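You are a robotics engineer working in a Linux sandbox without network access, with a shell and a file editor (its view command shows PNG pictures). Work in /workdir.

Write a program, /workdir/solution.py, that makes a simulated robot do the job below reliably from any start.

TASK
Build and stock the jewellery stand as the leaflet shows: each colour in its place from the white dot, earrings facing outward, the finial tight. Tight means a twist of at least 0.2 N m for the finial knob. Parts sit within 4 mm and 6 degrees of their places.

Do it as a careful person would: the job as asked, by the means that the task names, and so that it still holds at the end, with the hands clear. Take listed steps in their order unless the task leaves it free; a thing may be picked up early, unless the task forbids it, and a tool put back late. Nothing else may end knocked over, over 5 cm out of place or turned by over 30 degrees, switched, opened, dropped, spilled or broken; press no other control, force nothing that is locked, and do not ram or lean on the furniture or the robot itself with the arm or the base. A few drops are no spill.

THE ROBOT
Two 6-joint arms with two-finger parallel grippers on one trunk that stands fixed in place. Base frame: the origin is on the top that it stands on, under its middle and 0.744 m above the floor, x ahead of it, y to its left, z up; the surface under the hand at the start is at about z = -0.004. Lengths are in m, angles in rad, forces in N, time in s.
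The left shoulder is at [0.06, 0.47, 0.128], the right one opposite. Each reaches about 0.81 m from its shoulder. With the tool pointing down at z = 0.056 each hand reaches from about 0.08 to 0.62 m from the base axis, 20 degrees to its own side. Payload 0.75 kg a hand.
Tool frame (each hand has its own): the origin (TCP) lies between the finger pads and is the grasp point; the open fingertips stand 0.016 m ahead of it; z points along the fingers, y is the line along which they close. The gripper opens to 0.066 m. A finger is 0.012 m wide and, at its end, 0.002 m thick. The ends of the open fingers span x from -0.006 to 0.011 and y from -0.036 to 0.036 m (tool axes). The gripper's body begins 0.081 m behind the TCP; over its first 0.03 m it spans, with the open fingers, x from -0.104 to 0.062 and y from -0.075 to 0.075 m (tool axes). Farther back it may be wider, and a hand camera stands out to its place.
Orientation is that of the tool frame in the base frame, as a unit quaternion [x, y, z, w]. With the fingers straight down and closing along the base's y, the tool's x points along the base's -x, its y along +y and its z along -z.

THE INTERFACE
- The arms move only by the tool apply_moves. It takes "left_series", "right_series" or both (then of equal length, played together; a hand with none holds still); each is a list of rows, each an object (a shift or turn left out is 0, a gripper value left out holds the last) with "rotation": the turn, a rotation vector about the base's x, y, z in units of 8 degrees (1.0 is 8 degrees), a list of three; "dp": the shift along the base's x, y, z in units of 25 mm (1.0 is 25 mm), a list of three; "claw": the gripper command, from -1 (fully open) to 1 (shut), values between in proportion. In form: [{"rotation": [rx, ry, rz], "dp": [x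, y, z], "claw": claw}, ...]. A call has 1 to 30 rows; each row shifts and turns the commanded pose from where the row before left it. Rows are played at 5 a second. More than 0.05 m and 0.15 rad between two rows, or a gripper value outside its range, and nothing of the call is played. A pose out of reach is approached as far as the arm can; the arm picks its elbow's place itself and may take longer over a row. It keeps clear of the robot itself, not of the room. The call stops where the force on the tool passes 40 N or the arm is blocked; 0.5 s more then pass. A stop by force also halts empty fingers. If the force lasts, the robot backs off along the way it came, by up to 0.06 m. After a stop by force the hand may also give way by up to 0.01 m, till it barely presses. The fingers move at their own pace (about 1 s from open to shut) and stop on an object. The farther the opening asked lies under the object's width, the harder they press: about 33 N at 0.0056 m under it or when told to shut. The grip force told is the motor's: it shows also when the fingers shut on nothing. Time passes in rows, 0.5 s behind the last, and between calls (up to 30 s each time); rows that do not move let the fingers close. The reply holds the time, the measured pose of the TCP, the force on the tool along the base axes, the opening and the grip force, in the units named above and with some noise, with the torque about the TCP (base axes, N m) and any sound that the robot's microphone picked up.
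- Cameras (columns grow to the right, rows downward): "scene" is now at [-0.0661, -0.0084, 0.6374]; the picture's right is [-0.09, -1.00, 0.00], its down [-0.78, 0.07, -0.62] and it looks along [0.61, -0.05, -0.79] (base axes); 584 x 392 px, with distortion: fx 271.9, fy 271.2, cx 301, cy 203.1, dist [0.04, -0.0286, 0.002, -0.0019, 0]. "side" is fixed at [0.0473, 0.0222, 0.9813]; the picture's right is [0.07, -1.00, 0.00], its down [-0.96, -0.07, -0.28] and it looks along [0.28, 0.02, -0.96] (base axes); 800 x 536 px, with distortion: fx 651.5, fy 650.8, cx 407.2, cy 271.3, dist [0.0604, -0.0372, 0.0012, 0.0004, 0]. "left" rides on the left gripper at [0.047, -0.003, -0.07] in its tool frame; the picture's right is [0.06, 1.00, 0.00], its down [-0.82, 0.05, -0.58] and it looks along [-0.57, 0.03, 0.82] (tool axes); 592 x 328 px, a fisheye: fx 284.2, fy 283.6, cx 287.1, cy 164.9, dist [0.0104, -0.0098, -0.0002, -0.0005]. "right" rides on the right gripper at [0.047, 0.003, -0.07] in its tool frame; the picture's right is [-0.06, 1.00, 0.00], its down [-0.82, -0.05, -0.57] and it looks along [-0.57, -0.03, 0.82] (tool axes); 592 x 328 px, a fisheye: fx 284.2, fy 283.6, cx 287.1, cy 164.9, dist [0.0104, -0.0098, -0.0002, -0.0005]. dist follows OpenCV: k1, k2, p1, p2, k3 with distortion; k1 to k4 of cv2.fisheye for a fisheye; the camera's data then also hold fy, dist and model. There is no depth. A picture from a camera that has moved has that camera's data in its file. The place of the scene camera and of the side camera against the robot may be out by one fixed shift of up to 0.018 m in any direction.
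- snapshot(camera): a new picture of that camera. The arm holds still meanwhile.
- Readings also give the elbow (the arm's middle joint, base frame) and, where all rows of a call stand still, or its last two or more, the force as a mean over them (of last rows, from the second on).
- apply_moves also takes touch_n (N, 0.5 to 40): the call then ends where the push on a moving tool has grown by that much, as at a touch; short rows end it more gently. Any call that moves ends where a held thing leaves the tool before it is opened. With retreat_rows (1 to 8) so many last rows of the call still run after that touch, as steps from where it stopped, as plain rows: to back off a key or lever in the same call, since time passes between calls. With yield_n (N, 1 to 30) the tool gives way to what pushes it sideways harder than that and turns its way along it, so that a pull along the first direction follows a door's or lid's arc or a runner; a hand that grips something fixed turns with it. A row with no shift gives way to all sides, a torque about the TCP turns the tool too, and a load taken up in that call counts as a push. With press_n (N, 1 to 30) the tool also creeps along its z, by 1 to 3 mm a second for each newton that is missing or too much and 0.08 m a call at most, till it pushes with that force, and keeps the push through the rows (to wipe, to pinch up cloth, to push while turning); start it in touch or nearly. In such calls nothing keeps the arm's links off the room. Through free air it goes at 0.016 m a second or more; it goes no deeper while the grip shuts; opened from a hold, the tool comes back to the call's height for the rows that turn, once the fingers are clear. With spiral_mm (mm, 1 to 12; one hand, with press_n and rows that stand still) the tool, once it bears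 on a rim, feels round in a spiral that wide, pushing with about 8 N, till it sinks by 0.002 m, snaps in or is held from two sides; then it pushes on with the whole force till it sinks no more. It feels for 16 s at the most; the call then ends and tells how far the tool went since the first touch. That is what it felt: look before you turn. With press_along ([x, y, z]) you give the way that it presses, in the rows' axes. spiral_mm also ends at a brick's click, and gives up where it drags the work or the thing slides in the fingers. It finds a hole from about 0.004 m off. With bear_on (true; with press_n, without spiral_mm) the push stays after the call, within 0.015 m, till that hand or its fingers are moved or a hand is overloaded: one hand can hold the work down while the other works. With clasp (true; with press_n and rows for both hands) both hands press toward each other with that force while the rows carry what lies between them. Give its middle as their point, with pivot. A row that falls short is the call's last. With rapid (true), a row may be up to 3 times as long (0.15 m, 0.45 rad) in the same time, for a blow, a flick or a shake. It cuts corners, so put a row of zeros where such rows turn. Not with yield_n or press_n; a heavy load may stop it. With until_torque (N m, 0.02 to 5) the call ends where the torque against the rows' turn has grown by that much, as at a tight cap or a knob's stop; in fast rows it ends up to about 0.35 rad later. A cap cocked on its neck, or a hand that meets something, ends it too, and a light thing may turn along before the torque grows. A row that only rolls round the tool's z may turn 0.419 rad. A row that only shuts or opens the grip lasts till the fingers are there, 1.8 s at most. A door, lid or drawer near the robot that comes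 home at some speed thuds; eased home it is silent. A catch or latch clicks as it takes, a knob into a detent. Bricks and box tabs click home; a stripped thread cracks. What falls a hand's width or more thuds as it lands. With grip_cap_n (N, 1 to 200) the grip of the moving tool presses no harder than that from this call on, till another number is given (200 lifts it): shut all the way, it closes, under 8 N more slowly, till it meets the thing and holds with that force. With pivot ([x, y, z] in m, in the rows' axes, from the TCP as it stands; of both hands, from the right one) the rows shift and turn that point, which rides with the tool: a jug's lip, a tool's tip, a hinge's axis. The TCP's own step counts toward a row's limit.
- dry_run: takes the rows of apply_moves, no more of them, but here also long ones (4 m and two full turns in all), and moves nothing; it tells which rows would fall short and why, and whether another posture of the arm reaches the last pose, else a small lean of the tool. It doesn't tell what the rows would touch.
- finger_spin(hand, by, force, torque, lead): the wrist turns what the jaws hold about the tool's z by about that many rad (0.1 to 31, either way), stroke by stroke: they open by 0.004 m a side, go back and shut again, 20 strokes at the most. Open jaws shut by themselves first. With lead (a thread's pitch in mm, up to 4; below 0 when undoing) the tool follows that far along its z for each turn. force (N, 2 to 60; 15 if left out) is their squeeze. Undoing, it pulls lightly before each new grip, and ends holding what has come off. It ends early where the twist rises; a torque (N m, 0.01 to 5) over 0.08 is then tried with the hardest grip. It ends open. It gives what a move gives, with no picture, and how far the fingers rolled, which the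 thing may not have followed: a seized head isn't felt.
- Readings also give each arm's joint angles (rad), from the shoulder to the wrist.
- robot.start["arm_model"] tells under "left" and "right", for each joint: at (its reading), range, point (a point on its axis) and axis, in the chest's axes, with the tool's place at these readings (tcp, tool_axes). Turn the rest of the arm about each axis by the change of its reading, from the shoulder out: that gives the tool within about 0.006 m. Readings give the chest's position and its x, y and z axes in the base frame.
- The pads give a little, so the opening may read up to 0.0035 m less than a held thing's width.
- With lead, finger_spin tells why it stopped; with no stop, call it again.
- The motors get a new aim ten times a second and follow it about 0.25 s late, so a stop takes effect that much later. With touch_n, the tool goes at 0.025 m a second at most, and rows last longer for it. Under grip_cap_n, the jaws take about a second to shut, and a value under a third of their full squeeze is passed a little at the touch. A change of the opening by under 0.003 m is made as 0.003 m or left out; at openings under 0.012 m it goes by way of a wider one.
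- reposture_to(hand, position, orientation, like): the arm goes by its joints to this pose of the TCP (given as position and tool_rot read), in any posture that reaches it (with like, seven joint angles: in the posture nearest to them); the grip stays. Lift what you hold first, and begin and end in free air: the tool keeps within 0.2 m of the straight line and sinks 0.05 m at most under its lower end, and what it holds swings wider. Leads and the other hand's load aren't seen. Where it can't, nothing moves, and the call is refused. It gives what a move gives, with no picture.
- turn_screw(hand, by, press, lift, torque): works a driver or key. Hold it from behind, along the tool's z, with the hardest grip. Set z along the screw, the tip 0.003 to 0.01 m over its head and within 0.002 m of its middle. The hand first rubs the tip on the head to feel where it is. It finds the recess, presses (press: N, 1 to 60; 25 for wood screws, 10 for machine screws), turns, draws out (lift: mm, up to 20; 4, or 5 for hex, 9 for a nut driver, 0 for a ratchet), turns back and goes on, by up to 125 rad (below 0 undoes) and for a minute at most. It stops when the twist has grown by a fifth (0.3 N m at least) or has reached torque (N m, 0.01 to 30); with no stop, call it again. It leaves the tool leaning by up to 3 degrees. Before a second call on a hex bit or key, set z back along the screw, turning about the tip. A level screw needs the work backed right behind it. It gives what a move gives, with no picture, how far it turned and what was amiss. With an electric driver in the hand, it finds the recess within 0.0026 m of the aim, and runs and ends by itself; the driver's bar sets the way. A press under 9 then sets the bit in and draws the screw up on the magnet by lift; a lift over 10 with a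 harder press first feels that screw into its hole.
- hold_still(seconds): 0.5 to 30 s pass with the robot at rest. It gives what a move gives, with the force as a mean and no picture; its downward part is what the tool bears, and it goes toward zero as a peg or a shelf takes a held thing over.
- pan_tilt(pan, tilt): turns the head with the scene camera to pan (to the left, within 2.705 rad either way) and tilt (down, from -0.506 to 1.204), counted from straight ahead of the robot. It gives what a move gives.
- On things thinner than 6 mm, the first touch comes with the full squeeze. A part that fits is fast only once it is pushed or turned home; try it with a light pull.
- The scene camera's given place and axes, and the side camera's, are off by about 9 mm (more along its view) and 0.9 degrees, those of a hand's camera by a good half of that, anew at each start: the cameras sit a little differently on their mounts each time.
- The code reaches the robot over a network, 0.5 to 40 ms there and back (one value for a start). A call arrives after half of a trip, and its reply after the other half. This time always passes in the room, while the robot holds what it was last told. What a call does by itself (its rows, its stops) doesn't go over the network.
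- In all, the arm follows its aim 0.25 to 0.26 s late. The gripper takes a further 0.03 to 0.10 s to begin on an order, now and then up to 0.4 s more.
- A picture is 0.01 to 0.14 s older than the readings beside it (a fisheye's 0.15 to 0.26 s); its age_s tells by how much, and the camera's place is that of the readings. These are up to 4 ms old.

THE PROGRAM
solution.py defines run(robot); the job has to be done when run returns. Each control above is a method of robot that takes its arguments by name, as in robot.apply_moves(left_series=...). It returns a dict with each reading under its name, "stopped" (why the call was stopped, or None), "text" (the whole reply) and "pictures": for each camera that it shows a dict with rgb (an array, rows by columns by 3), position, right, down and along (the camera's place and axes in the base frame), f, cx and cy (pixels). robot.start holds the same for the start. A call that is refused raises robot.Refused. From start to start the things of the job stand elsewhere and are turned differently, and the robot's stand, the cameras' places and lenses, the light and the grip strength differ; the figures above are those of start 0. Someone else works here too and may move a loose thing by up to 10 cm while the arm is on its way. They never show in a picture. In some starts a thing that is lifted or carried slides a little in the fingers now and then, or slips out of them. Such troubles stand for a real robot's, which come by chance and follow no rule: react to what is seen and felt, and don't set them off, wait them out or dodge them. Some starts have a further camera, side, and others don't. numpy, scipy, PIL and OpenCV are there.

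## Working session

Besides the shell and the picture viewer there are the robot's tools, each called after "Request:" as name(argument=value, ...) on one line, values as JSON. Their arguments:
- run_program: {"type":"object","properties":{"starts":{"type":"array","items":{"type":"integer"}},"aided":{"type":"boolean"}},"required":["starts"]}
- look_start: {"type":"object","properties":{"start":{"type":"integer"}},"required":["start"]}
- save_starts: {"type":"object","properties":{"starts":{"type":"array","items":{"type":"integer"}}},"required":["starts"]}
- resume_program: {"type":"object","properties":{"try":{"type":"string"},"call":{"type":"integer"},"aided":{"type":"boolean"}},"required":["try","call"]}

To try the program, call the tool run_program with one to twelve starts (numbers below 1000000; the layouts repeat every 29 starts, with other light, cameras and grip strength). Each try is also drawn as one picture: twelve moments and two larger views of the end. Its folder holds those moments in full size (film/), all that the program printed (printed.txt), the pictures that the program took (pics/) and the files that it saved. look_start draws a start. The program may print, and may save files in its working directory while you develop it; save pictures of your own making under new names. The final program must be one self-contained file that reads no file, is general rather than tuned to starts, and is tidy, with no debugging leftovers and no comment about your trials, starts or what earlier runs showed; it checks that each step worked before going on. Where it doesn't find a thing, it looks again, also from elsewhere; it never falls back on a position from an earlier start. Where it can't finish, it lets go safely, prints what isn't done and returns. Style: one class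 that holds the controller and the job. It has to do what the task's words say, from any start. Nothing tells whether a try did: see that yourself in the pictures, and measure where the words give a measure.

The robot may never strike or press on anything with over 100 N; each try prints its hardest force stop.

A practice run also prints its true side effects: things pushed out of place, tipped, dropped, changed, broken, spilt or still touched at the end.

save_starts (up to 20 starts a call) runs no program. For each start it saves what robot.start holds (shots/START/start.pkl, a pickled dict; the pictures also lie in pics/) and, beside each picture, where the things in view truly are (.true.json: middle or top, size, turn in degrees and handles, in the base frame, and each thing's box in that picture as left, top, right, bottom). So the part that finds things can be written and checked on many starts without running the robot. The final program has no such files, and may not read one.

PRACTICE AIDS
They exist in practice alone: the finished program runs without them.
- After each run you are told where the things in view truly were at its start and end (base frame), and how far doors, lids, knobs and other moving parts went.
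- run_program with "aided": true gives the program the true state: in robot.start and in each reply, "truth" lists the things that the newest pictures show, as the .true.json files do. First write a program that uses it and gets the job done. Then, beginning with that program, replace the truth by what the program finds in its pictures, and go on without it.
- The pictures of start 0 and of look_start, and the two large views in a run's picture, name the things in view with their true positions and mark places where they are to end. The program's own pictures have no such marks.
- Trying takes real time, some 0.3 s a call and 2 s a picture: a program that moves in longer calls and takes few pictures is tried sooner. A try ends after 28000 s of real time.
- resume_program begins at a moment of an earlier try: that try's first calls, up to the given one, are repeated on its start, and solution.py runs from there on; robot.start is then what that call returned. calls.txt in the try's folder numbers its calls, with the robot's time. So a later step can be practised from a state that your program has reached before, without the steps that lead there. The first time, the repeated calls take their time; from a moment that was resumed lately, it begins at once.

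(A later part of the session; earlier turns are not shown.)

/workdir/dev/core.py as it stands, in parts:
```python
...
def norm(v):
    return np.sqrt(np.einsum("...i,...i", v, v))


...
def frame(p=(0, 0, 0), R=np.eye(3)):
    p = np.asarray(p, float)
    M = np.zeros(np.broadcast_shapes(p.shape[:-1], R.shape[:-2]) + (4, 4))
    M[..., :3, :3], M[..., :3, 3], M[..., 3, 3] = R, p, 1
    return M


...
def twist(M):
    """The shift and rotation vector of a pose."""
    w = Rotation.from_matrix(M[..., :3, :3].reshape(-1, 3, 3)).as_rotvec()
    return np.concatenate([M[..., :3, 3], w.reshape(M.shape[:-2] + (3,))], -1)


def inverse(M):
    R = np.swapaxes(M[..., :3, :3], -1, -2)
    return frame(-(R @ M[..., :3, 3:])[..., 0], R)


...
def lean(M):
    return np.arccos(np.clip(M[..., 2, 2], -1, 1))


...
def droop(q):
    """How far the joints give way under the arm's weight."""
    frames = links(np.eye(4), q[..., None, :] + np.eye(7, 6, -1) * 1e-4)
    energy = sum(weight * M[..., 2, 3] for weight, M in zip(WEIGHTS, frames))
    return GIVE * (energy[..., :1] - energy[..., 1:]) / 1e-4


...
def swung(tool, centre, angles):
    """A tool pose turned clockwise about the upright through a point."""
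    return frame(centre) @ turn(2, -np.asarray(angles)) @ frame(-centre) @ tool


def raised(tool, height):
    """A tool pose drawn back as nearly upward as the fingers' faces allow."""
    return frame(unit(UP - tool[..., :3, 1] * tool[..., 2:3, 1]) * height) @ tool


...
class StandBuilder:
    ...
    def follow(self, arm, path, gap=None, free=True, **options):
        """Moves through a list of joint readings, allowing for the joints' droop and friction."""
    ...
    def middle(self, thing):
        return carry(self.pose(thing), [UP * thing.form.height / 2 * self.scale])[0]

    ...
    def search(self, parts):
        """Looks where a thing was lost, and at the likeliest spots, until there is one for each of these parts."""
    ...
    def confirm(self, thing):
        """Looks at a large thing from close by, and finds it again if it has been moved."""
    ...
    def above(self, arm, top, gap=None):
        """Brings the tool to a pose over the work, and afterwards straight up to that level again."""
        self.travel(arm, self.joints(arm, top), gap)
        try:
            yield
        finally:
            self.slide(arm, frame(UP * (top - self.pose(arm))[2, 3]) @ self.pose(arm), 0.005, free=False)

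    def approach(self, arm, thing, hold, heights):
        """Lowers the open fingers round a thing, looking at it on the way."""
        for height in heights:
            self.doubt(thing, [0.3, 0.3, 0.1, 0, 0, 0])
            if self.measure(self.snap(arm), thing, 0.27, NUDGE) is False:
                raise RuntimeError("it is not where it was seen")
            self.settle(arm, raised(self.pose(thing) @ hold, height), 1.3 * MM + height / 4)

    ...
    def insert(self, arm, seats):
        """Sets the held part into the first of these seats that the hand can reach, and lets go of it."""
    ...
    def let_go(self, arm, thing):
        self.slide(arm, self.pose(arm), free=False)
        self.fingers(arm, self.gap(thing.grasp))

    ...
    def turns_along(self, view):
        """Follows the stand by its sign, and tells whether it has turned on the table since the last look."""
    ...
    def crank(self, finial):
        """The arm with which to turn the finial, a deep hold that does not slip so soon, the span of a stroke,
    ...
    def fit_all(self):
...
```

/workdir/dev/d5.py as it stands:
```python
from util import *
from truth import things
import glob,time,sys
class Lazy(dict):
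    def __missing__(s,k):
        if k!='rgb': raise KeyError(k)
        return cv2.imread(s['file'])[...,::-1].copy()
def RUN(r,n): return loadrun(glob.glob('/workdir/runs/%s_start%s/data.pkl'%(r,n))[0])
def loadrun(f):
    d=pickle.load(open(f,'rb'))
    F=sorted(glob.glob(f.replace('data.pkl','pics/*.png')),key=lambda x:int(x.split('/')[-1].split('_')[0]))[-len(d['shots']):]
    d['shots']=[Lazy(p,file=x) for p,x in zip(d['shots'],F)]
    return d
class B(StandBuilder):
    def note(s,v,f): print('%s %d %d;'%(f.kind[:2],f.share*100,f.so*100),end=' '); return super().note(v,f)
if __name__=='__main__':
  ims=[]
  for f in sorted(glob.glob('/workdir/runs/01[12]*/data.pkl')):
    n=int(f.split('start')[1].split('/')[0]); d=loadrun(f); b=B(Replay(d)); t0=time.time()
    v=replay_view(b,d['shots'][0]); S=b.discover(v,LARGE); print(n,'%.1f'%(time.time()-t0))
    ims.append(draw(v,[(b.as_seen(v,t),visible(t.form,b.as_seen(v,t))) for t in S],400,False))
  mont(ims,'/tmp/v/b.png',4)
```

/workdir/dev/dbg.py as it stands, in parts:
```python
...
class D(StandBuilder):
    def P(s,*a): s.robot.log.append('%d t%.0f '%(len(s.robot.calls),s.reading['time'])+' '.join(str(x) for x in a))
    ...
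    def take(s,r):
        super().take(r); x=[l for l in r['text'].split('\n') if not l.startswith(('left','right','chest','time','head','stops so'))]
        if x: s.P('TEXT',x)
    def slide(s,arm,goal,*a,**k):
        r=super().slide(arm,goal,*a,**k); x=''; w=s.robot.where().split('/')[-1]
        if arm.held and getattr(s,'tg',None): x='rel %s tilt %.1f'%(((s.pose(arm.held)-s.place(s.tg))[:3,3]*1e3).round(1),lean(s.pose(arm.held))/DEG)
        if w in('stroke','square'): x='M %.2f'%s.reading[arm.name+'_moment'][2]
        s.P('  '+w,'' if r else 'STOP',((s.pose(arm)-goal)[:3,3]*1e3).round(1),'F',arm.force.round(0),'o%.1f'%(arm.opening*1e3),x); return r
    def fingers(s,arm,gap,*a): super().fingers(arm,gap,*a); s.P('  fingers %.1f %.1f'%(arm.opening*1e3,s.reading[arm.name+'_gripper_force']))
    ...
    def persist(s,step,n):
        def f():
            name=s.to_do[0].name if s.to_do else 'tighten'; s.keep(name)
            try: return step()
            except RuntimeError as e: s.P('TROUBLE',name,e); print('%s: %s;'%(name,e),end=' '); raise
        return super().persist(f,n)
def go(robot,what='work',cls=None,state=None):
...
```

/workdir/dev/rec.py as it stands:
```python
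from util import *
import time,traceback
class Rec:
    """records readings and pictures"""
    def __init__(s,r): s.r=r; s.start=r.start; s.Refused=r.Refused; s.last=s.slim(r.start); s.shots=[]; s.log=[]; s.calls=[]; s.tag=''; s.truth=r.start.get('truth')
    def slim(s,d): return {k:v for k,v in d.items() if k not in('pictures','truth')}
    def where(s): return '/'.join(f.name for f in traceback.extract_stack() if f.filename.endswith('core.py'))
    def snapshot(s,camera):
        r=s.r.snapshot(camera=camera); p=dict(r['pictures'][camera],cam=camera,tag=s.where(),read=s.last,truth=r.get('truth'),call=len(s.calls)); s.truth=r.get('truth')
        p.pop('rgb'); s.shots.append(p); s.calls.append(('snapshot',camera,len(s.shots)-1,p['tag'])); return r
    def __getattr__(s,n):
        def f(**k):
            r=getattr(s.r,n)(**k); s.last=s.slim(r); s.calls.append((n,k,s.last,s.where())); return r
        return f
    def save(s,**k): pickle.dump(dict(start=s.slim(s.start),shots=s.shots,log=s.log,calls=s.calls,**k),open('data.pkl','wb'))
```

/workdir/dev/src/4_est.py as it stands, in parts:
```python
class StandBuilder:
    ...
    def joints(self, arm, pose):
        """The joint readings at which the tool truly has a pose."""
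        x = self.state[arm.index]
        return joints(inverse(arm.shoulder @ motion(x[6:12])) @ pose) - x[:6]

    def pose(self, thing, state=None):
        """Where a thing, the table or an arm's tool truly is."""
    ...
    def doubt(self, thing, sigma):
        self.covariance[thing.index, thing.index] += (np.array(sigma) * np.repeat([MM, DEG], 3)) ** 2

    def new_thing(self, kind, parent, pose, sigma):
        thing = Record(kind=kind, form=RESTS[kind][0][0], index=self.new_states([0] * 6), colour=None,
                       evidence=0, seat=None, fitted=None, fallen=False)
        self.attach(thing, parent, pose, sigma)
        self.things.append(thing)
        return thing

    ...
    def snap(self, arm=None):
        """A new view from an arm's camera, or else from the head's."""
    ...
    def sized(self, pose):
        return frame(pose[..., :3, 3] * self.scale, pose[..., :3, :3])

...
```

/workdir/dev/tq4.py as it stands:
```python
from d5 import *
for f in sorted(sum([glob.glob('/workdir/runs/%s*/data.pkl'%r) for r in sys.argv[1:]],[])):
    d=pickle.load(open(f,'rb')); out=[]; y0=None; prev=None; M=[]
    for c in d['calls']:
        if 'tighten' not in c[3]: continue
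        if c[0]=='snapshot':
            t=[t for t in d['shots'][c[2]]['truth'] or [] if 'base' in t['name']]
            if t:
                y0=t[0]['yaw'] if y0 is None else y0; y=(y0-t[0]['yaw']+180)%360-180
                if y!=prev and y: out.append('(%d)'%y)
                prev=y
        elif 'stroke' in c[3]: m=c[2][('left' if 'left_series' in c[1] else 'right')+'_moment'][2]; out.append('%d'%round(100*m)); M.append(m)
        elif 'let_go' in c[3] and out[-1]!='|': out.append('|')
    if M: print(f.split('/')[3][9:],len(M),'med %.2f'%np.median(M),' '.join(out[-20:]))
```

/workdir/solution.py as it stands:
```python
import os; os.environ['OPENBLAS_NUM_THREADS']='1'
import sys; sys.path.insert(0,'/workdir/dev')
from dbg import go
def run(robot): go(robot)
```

```bash
cd /workdir; cp dev/core.py solution.py; cd dev; python tq4.py 056 | cut -c1-220; grep TROUBLE ../runs/056_*/log.txt; for s in 244 245 250 253; do echo $s $(grep STATE ../runs/056_start$s/log.txt | awk '{printf "%s:%s ",$1,$NF}'); done
```

```text
239 123 med 0.04 7 0 | 3 3 0 6 1 4 5 10 16 27 30 (1) | 27 27 (4) |
244 160 med 0.03 2 0 3 3 0 2 3 | 3 2 0 1 14 20 30 37 44 47 (2) |
245 232 med 0.06 | 18 22 22 13 20 30 (11) 21 (15) 17 26 | 15 22 25 20 21 34 |
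246 156 med 0.05 23 21 | 25 22 21 26 13 | 26 21 20 30 21 17 | 29 28 (4) |
247 143 med 0.05 2 3 1 4 6 | 8 3 6 3 3 4 19 26 33 32 28 23 39 |
248 126 med 0.05 | 4 4 4 3 3 0 8 6 11 4 | 7 16 29 28 (1) 30 30 |
249 128 med 0.04 5 4 5 2 7 2 7 | 1 7 13 24 (2) 31 (4) 41 31 (10) 32 |
250 198 med 0.08 18 18 29 25 18 29 | 26 13 27 22 12 29 22 16 26 29 | 30 |
253 199 med 0.07 | 24 21 22 22 22 20 19 22 22 | 25 27 18 31 17 14 30 | (4)
254 150 med 0.06 20 11 29 24 7 | 27 15 29 25 16 26 25 17 24 24 14 | 30 |
256 144 med 0.06 5 | 5 3 8 7 4 5 8 9 22 33 42 (2) | 28 45 41 (7) |
268 123 med 0.06 8 9 7 | 9 2 4 4 1 6 7 12 24 33 44 | 31 (2) 34 |
../runs/056_start246/log.txt:388 t712 TROUBLE tier it slipped from the fingers
../runs/056_start248/log.txt:318 t594 TROUBLE post the right arm cannot reach
../runs/056_start250/log.txt:40 t110 TROUBLE green card the base is not where it was seen
../runs/056_start250/log.txt:717 t1315 TROUBLE finial it does not go in
../runs/056_start256/log.txt:649 t1240 TROUBLE white ring it is not where it was seen
../runs/056_start256/log.txt:657 t1261 TROUBLE white ring it cannot be found
244 0:card 199:card 227:card 258:card 295:card 324:card 390:card 431:post 460:tier 494:cone 521:cone 547:cone 575:cone 599:ring 642:ring 669:ring 697:ring 725:sign 756:finial 783:tighten 1082:tighten
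245 0:card 140:card 167:card 193:card 284:card 316:card 345:card 377:post 406:tier 438:cone 464:cone 491:cone 516:cone 539:ring 568:ring 599:ring 630:ring 661:sign 690:finial 715:tighten 1283:tighten
250 0:card 40:card 132:card 164:card 198:card 227:card 252:card 280:card 310:post 339:tier 375:cone 401:cone 430:cone 455:cone 481:ring 517:ring 548:ring 575:ring 606:sign 637:finial 717:finial 802:tighten 1300:tighten
253 0:card 91:card 120:card 149:card 183:card 213:card 243:card 270:post 299:tier 332:cone 362:cone 391:cone 417:cone 442:ring 472:ring 501:ring 531:ring 560:sign 588:finial 642:tighten 1123:tighten
```

View /workdir/runs/056_start249/film.png

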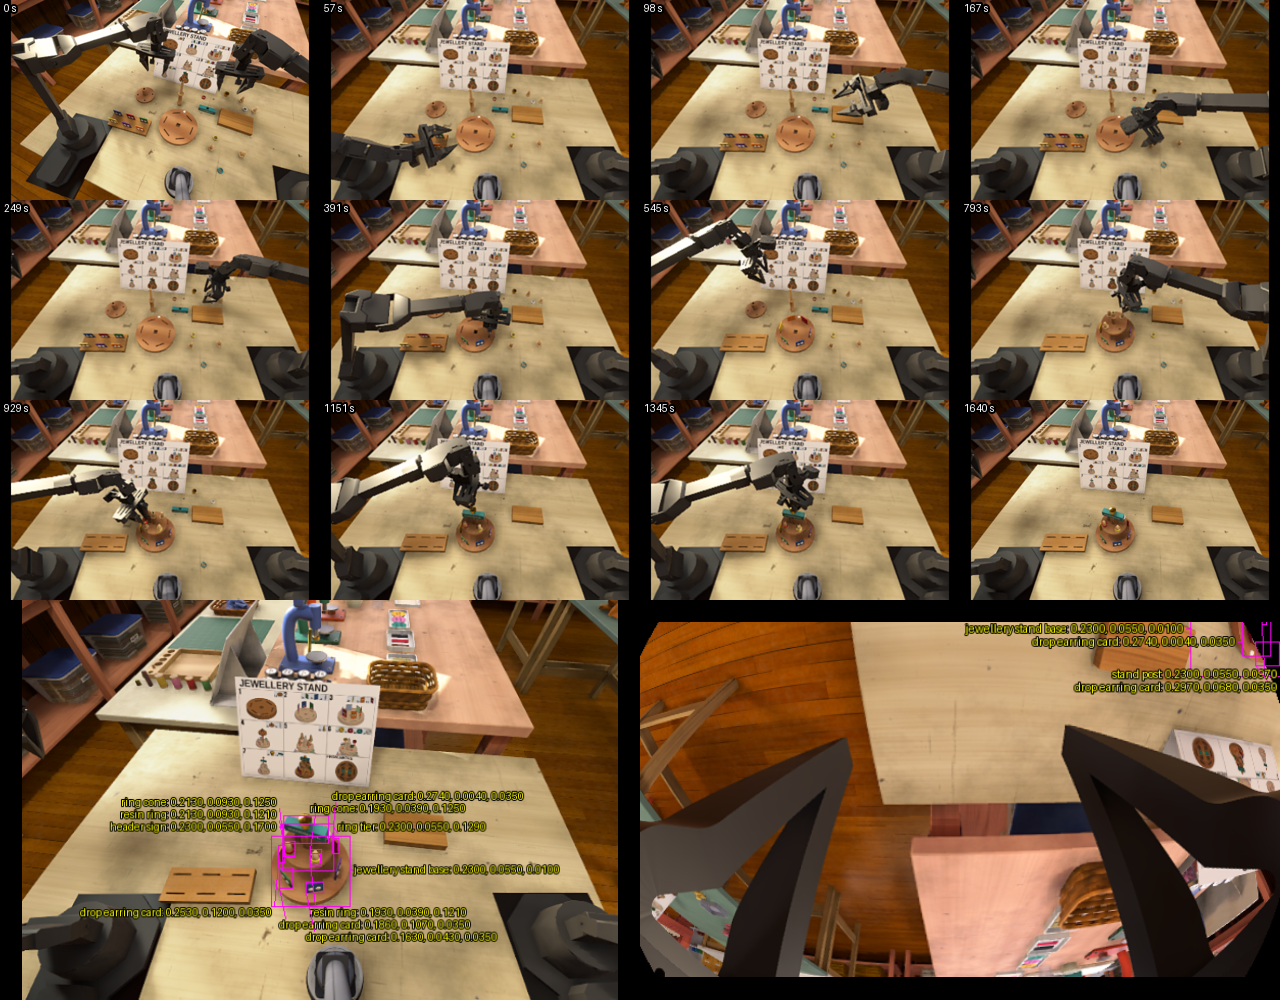

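```bash
cd /workdir/dev; cat tq4.py; cat > tq5.py <<'P'
import sys,glob,re,numpy as np
for f in sorted(glob.glob('../runs/%s_start*/log.txt'%sys.argv[1])):
    S=[];g=[]
    for l in open(f):
        m=re.search(r'fingers ([\d.]+) ([\d.]+)',l)
        if m: cur=[]; last=m.groups()
        m=re.search(r'  stroke .*F \[(.*)\] o([\d.]+) M (\S+)',l)
        if m:
            if not cur: S.append(cur); g.append(last)
            cur.append((float(m.group(3)),float(m.group(1).split()[2]),float(m.group(2))))
    if S: print(f.split('start')[1][:4],'n',len(S[0]),'grip',g[-1],' '.join('%.0f'%(100*np.mean([x[0] for x in s])) for s in S),'| Fz',np.mean([x[1] for x in S[-2]]).round(1),'o',S[-1][-1][2])
P
python tq5.py 056; python tq5.py 049
```

```text
from d5 import *
for f in sorted(sum([glob.glob('/workdir/runs/%s*/data.pkl'%r) for r in sys.argv[1:]],[])):
    d=pickle.load(open(f,'rb')); out=[]; y0=None; prev=None; M=[]
    for c in d['calls']:
        if 'tighten' not in c[3]: continue
        if c[0]=='snapshot':
            t=[t for t in d['shots'][c[2]]['truth'] or [] if 'base' in t['name']]
            if t:
                y0=t[0]['yaw'] if y0 is None else y0; y=(y0-t[0]['yaw']+180)%360-180
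                if y!=prev and y: out.append('(%d)'%y)
                prev=y
        elif 'stroke' in c[3]: m=c[2][('left' if 'left_series' in c[1] else 'right')+'_moment'][2]; out.append('%d'%round(100*m)); M.append(m)
        elif 'let_go' in c[3] and out[-1]!='|': out.append('|')
    if M: print(f.split('/')[3][9:],len(M),'med %.2f'%np.median(M),' '.join(out[-20:]))
239/ n 10 grip ('24.9', '29.0') 4 4 2 2 5 4 5 4 4 5 4 10 27 | Fz 2.0 o 24.9
244/ n 10 grip ('23.8', '32.9') 3 3 4 3 4 4 3 3 3 3 4 3 4 4 3 20 | Fz 7.0 o 23.8
245/ n 6 grip ('24.0', '23.9') 4 4 4 3 5 5 2 4 6 3 4 5 5 7 4 5 6 4 5 4 5 2 6 4 3 6 20 21 21 22 22 22 21 23 | Fz 5.2 o 24.0
246/ n 10 grip ('25.0', '24.0') 4 4 4 4 3 2 4 4 5 3 5 5 15 18 21 21 22 29 | Fz 7.5 o 25.0
247/ n 10 grip ('25.0', '23.9') 4 5 5 5 5 5 5 5 6 4 5 4 4 17 | Fz 2.5 o 25.0
248/ n 10 grip ('24.5', '32.4') 5 6 5 6 5 4 6 5 5 5 5 5 23 | Fz 3.6 o 24.5
249/ n 10 grip ('24.1', '32.9') 3 2 4 4 4 5 3 4 3 5 4 4 22 | Fz 0.5 o 23.9
250/ n 6 grip ('25.6', '21.4') 6 7 7 6 6 7 6 7 6 6 6 5 7 5 6 5 6 7 6 8 23 22 24 21 22 22 23 22 30 | Fz 4.1 o 25.6
253/ n 6 grip ('24.7', '22.6') 6 6 6 5 6 5 6 3 6 4 5 6 4 5 4 5 5 6 6 5 8 22 22 21 22 22 21 22 23 | Fz 6.4 o 24.7
254/ n 10 grip ('25.4', '22.6') 4 5 6 5 6 6 5 6 6 4 6 9 20 18 22 30 | Fz 7.0 o 25.6
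256/ n 10 grip ('25.0', '33.0') 4 5 5 5 7 5 6 6 5 4 7 6 6 13 38 | Fz 2.3 o 24.8
268/ n 10 grip ('24.9', '33.2') 5 4 5 6 5 5 6 6 7 6 6 13 32 | Fz 2.6 o 24.8
210/ n 10 grip ('24.8', '28.1') 6 6 6 5 5 6 5 6 6 5 5 11 30 | Fz 2.7 o 24.8
211/ n 10 grip ('26.0', '27.0') 3 5 4 3 4 5 4 5 3 3 6 3 3 4 5 19 28 | Fz 10.1 o 25.7
212/ n 10 grip ('23.8', '22.2') 4 3 5 4 4 5 3 3 3 2 3 4 3 19 22 | Fz 6.6 o 24.0
213/ n 10 grip ('25.2', '24.2') 3 4 4 3 4 5 5 4 4 4 3 4 4 4 4 4 11 26 | Fz 6.1 o 24.9
215/ n 10 grip ('23.8', '32.8') 4 5 5 4 4 4 5 3 4 6 6 6 4 5 3 21 | Fz 3.1 o 23.8
216/ n 6 grip ('23.8', '32.9') 3 6 4 5 6 5 5 5 6 5 4 3 5 6 5 4 4 5 5 3 4 5 5 5 5 7 27 | Fz 3.2 o 23.8
217/ n 10 grip ('25.0', '30.8') 4 4 4 3 3 3 4 5 4 4 4 4 18 | Fz 10.2 o 25.0
218/ n 10 grip ('25.1', '27.1') 6 5 5 5 4 6 6 6 5 5 4 5 4 17 31 | Fz 2.3 o 24.8
219/ n 10 grip ('24.5', '33.1') 5 5 6 6 6 4 6 6 6 6 6 5 27 | Fz 3.2 o 24.4
220/ n 10 grip ('24.0', '22.6') 3 5 4 4 4 4 2 3 4 4 4 4 19 22 | Fz 6.0 o 24.0
221/ n 6 grip ('25.5', '32.9') 6 6 4 6 5 6 6 5 6 5 5 4 5 4 4 7 6 4 5 6 31 | Fz 1.8 o 23.8
```

```bash
cd /workdir; cd dev; for r in 045 041 039; do python tq5.py $r; done | cut -c1-160; grep -l finger_spin ../runs/*/solution.py ../runs/*/core_used.py *.py 2>/dev/null | head
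```

```text
1004 n 6 grip ('25.6', '26.7') 5 5 5 4 5 5 6 3 4 6 6 5 3 5 7 4 5 5 5 7 26 | Fz 2.3 o 25.2
1005 n 10 grip ('23.9', '25.0') 5 5 5 5 6 6 6 4 6 4 5 4 5 6 4 6 5 23 | Fz 2.5 o 23.9
1009 n 10 grip ('24.1', '33.1') 4 4 4 4 3 4 4 5 5 5 4 4 4 4 5 4 27 | Fz 1.4 o 24.1
1011 n 6 grip ('24.5', '20.5') 6 4 7 5 4 7 5 7 5 5 5 6 6 6 6 5 6 6 7 5 6 5 7 6 7 18 22 21 22 21 20 22 25 | Fz 7.5 o 24.5
1012 n 10 grip ('23.9', '32.5') 4 3 4 5 4 4 4 4 4 5 5 5 13 37 | Fz 1.5 o 23.9
1013 n 10 grip ('25.8', '30.8') 4 5 4 4 3 4 4 4 5 4 4 4 4 4 3 18 | Fz 6.9 o 25.5
1014 n 10 grip ('25.7', '33.1') 4 6 5 6 4 6 6 6 6 5 5 6 6 6 5 6 4 25 | Fz 3.0 o 25.5
1021 n 10 grip ('24.1', '24.0') 3 4 4 3 4 4 3 5 4 4 4 4 4 3 4 3 3 20 22 | Fz 7.0 o 24.1
1036 n 6 grip ('24.4', '30.4') 7 7 5 6 4 6 6 5 5 6 4 6 4 5 4 5 6 5 4 5 8 32 | Fz 2.8 o 24.4
1044 n 10 grip ('25.1', '33.2') 4 3 4 4 3 3 4 4 3 3 4 4 6 31 | Fz -0.6 o 25.1
111/ n 10 grip ('24.6', '32.8') 5 4 5 6 4 6 5 5 5 4 6 5 5 13 35 | Fz 1.9 o 24.8
122/ n 10 grip ('24.2', '28.8') 3 3 4 4 4 4 4 3 3 4 4 3 3 4 4 4 4 20 21 22 | Fz 8.6 o 24.2
123/ n 10 grip ('24.8', '32.8') 6 5 6 6 5 6 5 7 5 5 6 12 34 | Fz 2.1 o 24.8
124/ n 10 grip ('25.8', '24.0') 4 5 4 5 4 4 4 3 4 3 5 4 3 4 5 22 | Fz 4.5 o 25.8
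127/ n 10 grip ('24.4', '32.7') 4 4 4 3 4 4 3 4 4 3 5 4 4 25 | Fz 1.5 o 24.4
128/ n 10 grip ('24.0', '26.9') 3 4 4 4 3 4 4 3 4 4 4 3 4 4 4 19 | Fz 3.3 o 24.0
130/ n 10 grip ('25.2', '32.8') 5 6 5 5 5 6 7 5 6 6 4 5 21 | Fz 3.2 o 25.0
131/ n 10 grip ('25.2', '23.8') 5 4 4 6 6 6 4 4 5 5 5 4 5 15 22 24 | Fz 7.0 o 24.9
132/ n 10 grip ('24.7', '23.9') 6 6 5 5 6 5 5 5 7 3 4 6 21 25 27 | Fz 7.9 o 24.7
147/ n 10 grip ('24.3', '32.9') 6 6 5 6 6 6 5 6 5 4 5 5 6 30 | Fz 2.5 o 24.3
117/ n 10 grip ('25.8', '33.2') 4 5 7 4 5 4 5 4 6 5 5 6 29 | Fz 2.8 o 25.8
118/ n 10 grip ('24.1', '32.8') 5 3 4 4 4 4 3 4 4 4 3 4 5 25 | Fz 0.7 o 24.4
119/ n 6 grip ('24.6', '30.3') 6 6 7 6 7 8 6 6 5 5 7 6 7 7 8 8 7 5 6 6 6 7 6 6 7 7 24 36 | Fz 4.6 o 25.0
120/ n 10 grip ('25.3', '32.6') 5 4 6 5 5 6 5 4 4 4 5 6 4 24 | Fz 1.4 o 25.2
121/ n 10 grip ('25.7', '30.7') 4 3 4 4 4 5 5 4 5 5 4 4 4 4 4 4 4 18 | Fz 1.0 o 25.7
125/ n 10 grip ('23.8', '33.2') 4 5 3 4 5 5 4 5 6 4 5 5 5 31 | Fz 2.4 o 23.8
126/ n 10 grip ('24.8', '33.4') 4 3 2 4 4 3 3 3 4 4 4 3 3 4 4 4 10 39 | Fz 7.8 o 24.8
136/ n 10 grip ('24.4', '19.9') 4 3 4 4 3 3 4 6 4 5 4 4 4 18 24 25 | Fz 8.2 o 24.4
30/l n 10 grip ('25.8', '33.2') 4 6 5 5 6 4 5 6 5 6 4 5 33 | Fz 2.6 o 25.5
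```

```bash
cd /workdir/dev; grep -n "def prepare" -A24 src/*.py | cut -d- -f3-; cat > sol_tq.py <<'P'
import os; os.environ['OPENBLAS_NUM_THREADS']='1'
import sys; sys.path.insert(0,'/workdir/dev')
from dbg import *
class T(D):
    def read_rack(s):
        for slot in RACK_SLOTS: s.new_thing('card',s.the('rack'),s.pose(s.the('rack'))@s.sized(slot),[1]*6)
    def yaw(s):
        t=[t['yaw'] for t in s.robot.truth or [] if 'base' in t['name'] or 'sign' in t['name']]; return t[0] if t else np.nan
    def trial(s,arm,f,hold,span,lead,step,X,tag):
        s.doubt(f,[0,0,.5,0,0,0]); s.approach(arm,f,hold,[0]); y=s.yaw(); s.fingers(arm,0); g=arm.squeeze
        start,c=s.pose(arm),s.middle(f)
        if lead: s.slide(arm,frame(-UP*lead)@start,free=False)
        ok=s.follow(arm,s.joints(arm,frame(-UP*lead)@swung(start,c,np.arange(step,span+1e-6,step))),free=False,until_torque=X)
        m=s.reading[arm.name+'_moment'][2]; fz=arm.force[2]; a=norm(twist(inverse(start)@s.pose(arm))[3:])/DEG; sunk=(start-s.pose(arm))[2,3]*1e3
        s.let_go(arm,f); s.turns_along(s.snap(arm))
        s.P('TRIAL %s lead%.0f step%.0f X%.2f %s ang%.0f M%.2f Fz%.0f sunk%.1f grip%.0f base%.0f'%(tag,lead*1e3,step/DEG,X,'ran ' if ok else 'STOP',a,m,fz,sunk,g,(y-s.yaw()+10)%180-10))
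        s.follow(arm,s.joints(arm,swung(s.pose(f)@hold,s.middle(f),np.linspace(a*DEG,0,10)))); return not ok
    def stroke(s,arm,f,span,tw):
        super().stroke(arm,f,span,tw); return np.mean(tw[-4:])>.15
    def job(s):
        s.persist(s.prepare,3); s.fit_all(); f=s.the('finial')
        def block(fn):
            arm,hold,span,rise=s.crank(f); s.P('CRANK tilt %.0f span %.0f'%(180-lean(hold)/DEG,span/DEG))
            try:
                with s.above(arm,raised(s.pose(f)@hold,rise),s.gap(f.grasp)): fn(arm,hold,min(span,45*DEG))
            except RuntimeError as e: s.P('TRIAL error',e); s.confirm(s.the('base'))
        block(lambda arm,hold,span:[s.trial(arm,f,hold,span,.002,7.5*DEG,X,'free') for X in (.09,.06,.03)])
        s.persist(s.tighten,3)
        for deep,lead,step in ((0,.004,7.5),(0,.002,7.5),(.006,.004,7.5),(0,.004,2.5),(0,.008,7.5)):
            for X in (.19,.23,.27,.31,.35):
                r=[]; block(lambda arm,hold,span:r.append(s.trial(arm,f,frame(-UP*deep)@hold,span,lead,step*DEG,X,'deep%.0f'%(deep*1e3))))
                if r!=[True]: break
        def spin(arm,hold,span):
            s.approach(arm,f,hold,[0]); s.take(s.robot.finger_spin(hand=arm.name,by=1.0,force=60,torque=.25)); arm.command=arm.q-droop(arm.q); s.P('TRIAL spin',s.reading['stopped']); s.snap(arm); s.P('TRIAL yaw',s.yaw())
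        s.P('TRIAL yaw',s.yaw()); block(spin)
def run(robot):
    core.PARTS[:]=[p for p in core.PARTS if p.kind in('post','tier','sign','finial')]
    go(robot,'job',T)
P
python -c "import sol_tq"; cp sol_tq.py ../solution.py
```

```text
src/6_find.py:359:    def prepare(self):
        self.clear()
        for arm in self.arms:
            self.follow(arm, self.spaced(arm, [arm.q, arm.q - [0, 0.25, 0, 0, 0, 0], PARKED * arm.signs]), WIDEST)
        self.overview(list(LARGE))
        for arm in self.arms:
            self.calibrate(arm)
        self.overview([kind for kind in LARGE if kind != "base"])
        small = [part for part in PARTS if part.kind in SMALL]
        self.search(small)
        for thing in self.loose(SMALL):
            if thing.evidence < 7 and not self.is_there(thing):
                self.discard(thing)
        self.search(small)
        for thing in self.loose(("post", "tier", "sign")):
            self.is_there(thing)
        self.read_rack()
```

Request:
run_program(starts=[253,245,254], aided=true)

```text
start 253: the program ran to its end; ended at 1253 s after 729 calls; force stops 0; side effects: none; picture: runs/057_start253/film.png
truly, at the start (base frame, m): jewellery stand base middle [0.266, 0.015, 0.012], turned 92.0 degrees; stand post middle [0.303, -0.179, 0.095], turned 96.0 degrees; ring tier middle [0.423, 0.235, 0.029], turned -70.0 degrees; header sign middle [0.418, 0.115, 0.011], turned 38.0 degrees; ring cone middle [0.493, -0.335, 0.023], turned -94.0 degrees; resin ring middle [0.448, 0.043, 0.004], turned 174.0 degrees; ring cone middle [0.331, -0.28, 0.023], turned 20.0 degrees; resin ring middle [0.414, -0.41, 0.004], turned 23.0 degrees; ring cone middle [0.382, -0.121, 0.023], turned 156.0 degrees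; resin ring middle [0.13, -0.301, 0.004], turned 12.0 degrees; ring cone middle [0.358, -0.219, 0.023], turned 116.0 degrees; resin ring middle [0.536, -0.209, 0.004], turned 119.0 degrees; drop earring card middle [0.285, 0.293, 0.032], turned -72.0 degrees; drop earring card middle [0.262, 0.214, 0.032], turned -72.0 degrees; drop earring card middle [0.221, 0.345, 0.032], turned -72.0 degrees; drop earring card middle [0.306, 0.227, 0.032], turned -72.0 degrees
truly, at the end (base frame, m): jewellery stand base middle [0.276, 0.026, 0.012], turned 25.0 degrees; stand post middle [0.275, 0.026, 0.1], turned 115.0 degrees; ring tier middle [0.275, 0.027, 0.132], turned 114.0 degrees; header sign middle [0.275, 0.026, 0.174], turned -155.0 degrees; ring cone middle [0.493, -0.335, 0.023], turned -94.0 degrees; resin ring middle [0.448, 0.043, 0.004], turned 174.0 degrees; ring cone middle [0.331, -0.28, 0.023], turned 20.0 degrees; resin ring middle [0.414, -0.41, 0.004], turned 23.0 degrees; ring cone middle [0.382, -0.121, 0.023], turned 156.0 degrees; resin ring middle [0.13, -0.301, 0.004], turned 12.0 degrees; ring cone middle [0.358, -0.219, 0.023], turned 116.0 degrees; resin ring middle [0.536, -0.209, 0.004], turned 119.0 degrees; drop earring card middle [0.285, 0.293, 0.032], turned -72.0 degrees; drop earring card middle [0.262, 0.214, 0.032], turned -72.0 degrees; drop earring card middle [0.221, 0.345, 0.032], turned -72.0 degrees; drop earring card middle [0.306, 0.227, 0.032], turned -72.0 degrees
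fitted 4 cpu 53

start 245: the program ran to its end; ended at 1314 s after 773 calls; force stops 0; side effects: none; picture: runs/057_start245/film.png
truly, at the start (base frame, m): jewellery stand base middle [0.32, 0.023, 0.003], turned -169.0 degrees; stand post middle [0.54, -0.298, 0.084], turned -133.0 degrees; ring tier middle [0.415, 0.312, 0.019], turned 1.0 degrees; header sign middle [0.462, 0.021, 0.003], turned -70.0 degrees; ring cone middle [0.432, -0.38, 0.014], turned -20.0 degrees; resin ring middle [0.146, -0.297, -0.005], turned -165.0 degrees; ring cone middle [0.243, -0.126, 0.014], turned -40.0 degrees; resin ring middle [0.313, -0.31, -0.005], turned 115.0 degrees; ring cone middle [0.366, -0.371, 0.014], turned -66.0 degrees; resin ring middle [0.378, -0.107, -0.005], turned 9.0 degrees; ring cone middle [0.45, -0.111, 0.014], turned 164.0 degrees; resin ring middle [0.629, -0.317, -0.005], turned 10.0 degrees; drop earring card middle [0.241, 0.273, 0.023], turned -78.0 degrees; drop earring card middle [0.212, 0.198, 0.023], turned -78.0 degrees; drop earring card middle [0.183, 0.329, 0.023], turned -78.0 degrees; drop earring card middle [0.255, 0.207, 0.023], turned -78.0 degrees
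truly, at the end (base frame, m): jewellery stand base middle [0.338, 0.037, 0.003], turned 82.0 degrees; stand post middle [0.338, 0.037, 0.09], turned -98.0 degrees; ring tier middle [0.338, 0.037, 0.121], turned 81.0 degrees; header sign middle [0.338, 0.037, 0.162], turned -99.0 degrees; ring cone middle [0.432, -0.38, 0.014], turned -20.0 degrees; resin ring middle [0.146, -0.297, -0.005], turned -165.0 degrees; ring cone middle [0.243, -0.126, 0.014], turned -40.0 degrees; resin ring middle [0.313, -0.31, -0.005], turned 115.0 degrees; ring cone middle [0.366, -0.371, 0.014], turned -66.0 degrees; resin ring middle [0.378, -0.107, -0.005], turned 9.0 degrees; ring cone middle [0.45, -0.111, 0.014], turned 164.0 degrees; resin ring middle [0.629, -0.317, -0.005], turned 10.0 degrees; drop earring card middle [0.241, 0.273, 0.023], turned -78.0 degrees; drop earring card middle [0.212, 0.198, 0.023], turned -78.0 degrees; drop earring card middle [0.183, 0.329, 0.023], turned -78.0 degrees; drop earring card middle [0.255, 0.207, 0.023], turned -78.0 degrees
fitted 4 cpu 36

start 254: the program ran to its end; ended at 1241 s after 705 calls; force stops 0; side effects: none; picture: runs/057_start254/film.png
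truly, at the start (base frame, m): jewellery stand base middle [0.336, 0.075, 0.006], turned -90.0 degrees; stand post middle [0.391, -0.282, 0.092], turned 78.0 degrees; ring tier middle [0.427, 0.292, 0.023], turned 116.0 degrees; header sign middle [0.488, 0.102, 0.006], turned 53.0 degrees; ring cone middle [0.504, -0.165, 0.017], turned 51.0 degrees; resin ring middle [0.19, -0.066, -0.002], turned -73.0 degrees; ring cone middle [0.289, -0.195, 0.017], turned -155.0 degrees; resin ring middle [0.639, -0.117, -0.002], turned 53.0 degrees; ring cone middle [0.569, -0.061, 0.017], turned 48.0 degrees; resin ring middle [0.271, -0.138, -0.002], turned 104.0 degrees; ring cone middle [0.318, -0.274, 0.017], turned -112.0 degrees; resin ring middle [0.278, -0.078, -0.002], turned 120.0 degrees; drop earring card middle [0.3, 0.398, 0.027], turned -101.0 degrees; drop earring card middle [0.24, 0.337, 0.027], turned -101.0 degrees; drop earring card middle [0.267, 0.477, 0.027], turned -101.0 degrees; drop earring card middle [0.286, 0.328, 0.027], turned -101.0 degrees
truly, at the end (base frame, m): jewellery stand base middle [0.341, 0.089, 0.006], turned -160.0 degrees; stand post middle [0.341, 0.089, 0.098], turned 109.0 degrees; ring tier middle [0.341, 0.089, 0.131], turned 109.0 degrees; header sign middle [0.341, 0.089, 0.174], turned 18.0 degrees; ring cone middle [0.504, -0.165, 0.017], turned 51.0 degrees; resin ring middle [0.19, -0.066, -0.002], turned -73.0 degrees; ring cone middle [0.289, -0.195, 0.017], turned -155.0 degrees; resin ring middle [0.639, -0.117, -0.002], turned 53.0 degrees; ring cone middle [0.569, -0.061, 0.017], turned 48.0 degrees; resin ring middle [0.271, -0.138, -0.002], turned 104.0 degrees; ring cone middle [0.318, -0.274, 0.017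], turned -112.0 degrees; resin ring middle [0.278, -0.078, -0.002], turned 120.0 degrees; drop earring card middle [0.3, 0.398, 0.027], turned -101.0 degrees; drop earring card middle [0.24, 0.337, 0.027], turned -101.0 degrees; drop earring card middle [0.267, 0.477, 0.027], turned -101.0 degrees; drop earring card middle [0.286, 0.328, 0.027], turned -101.0 degrees
fitted 4 cpu 49
```

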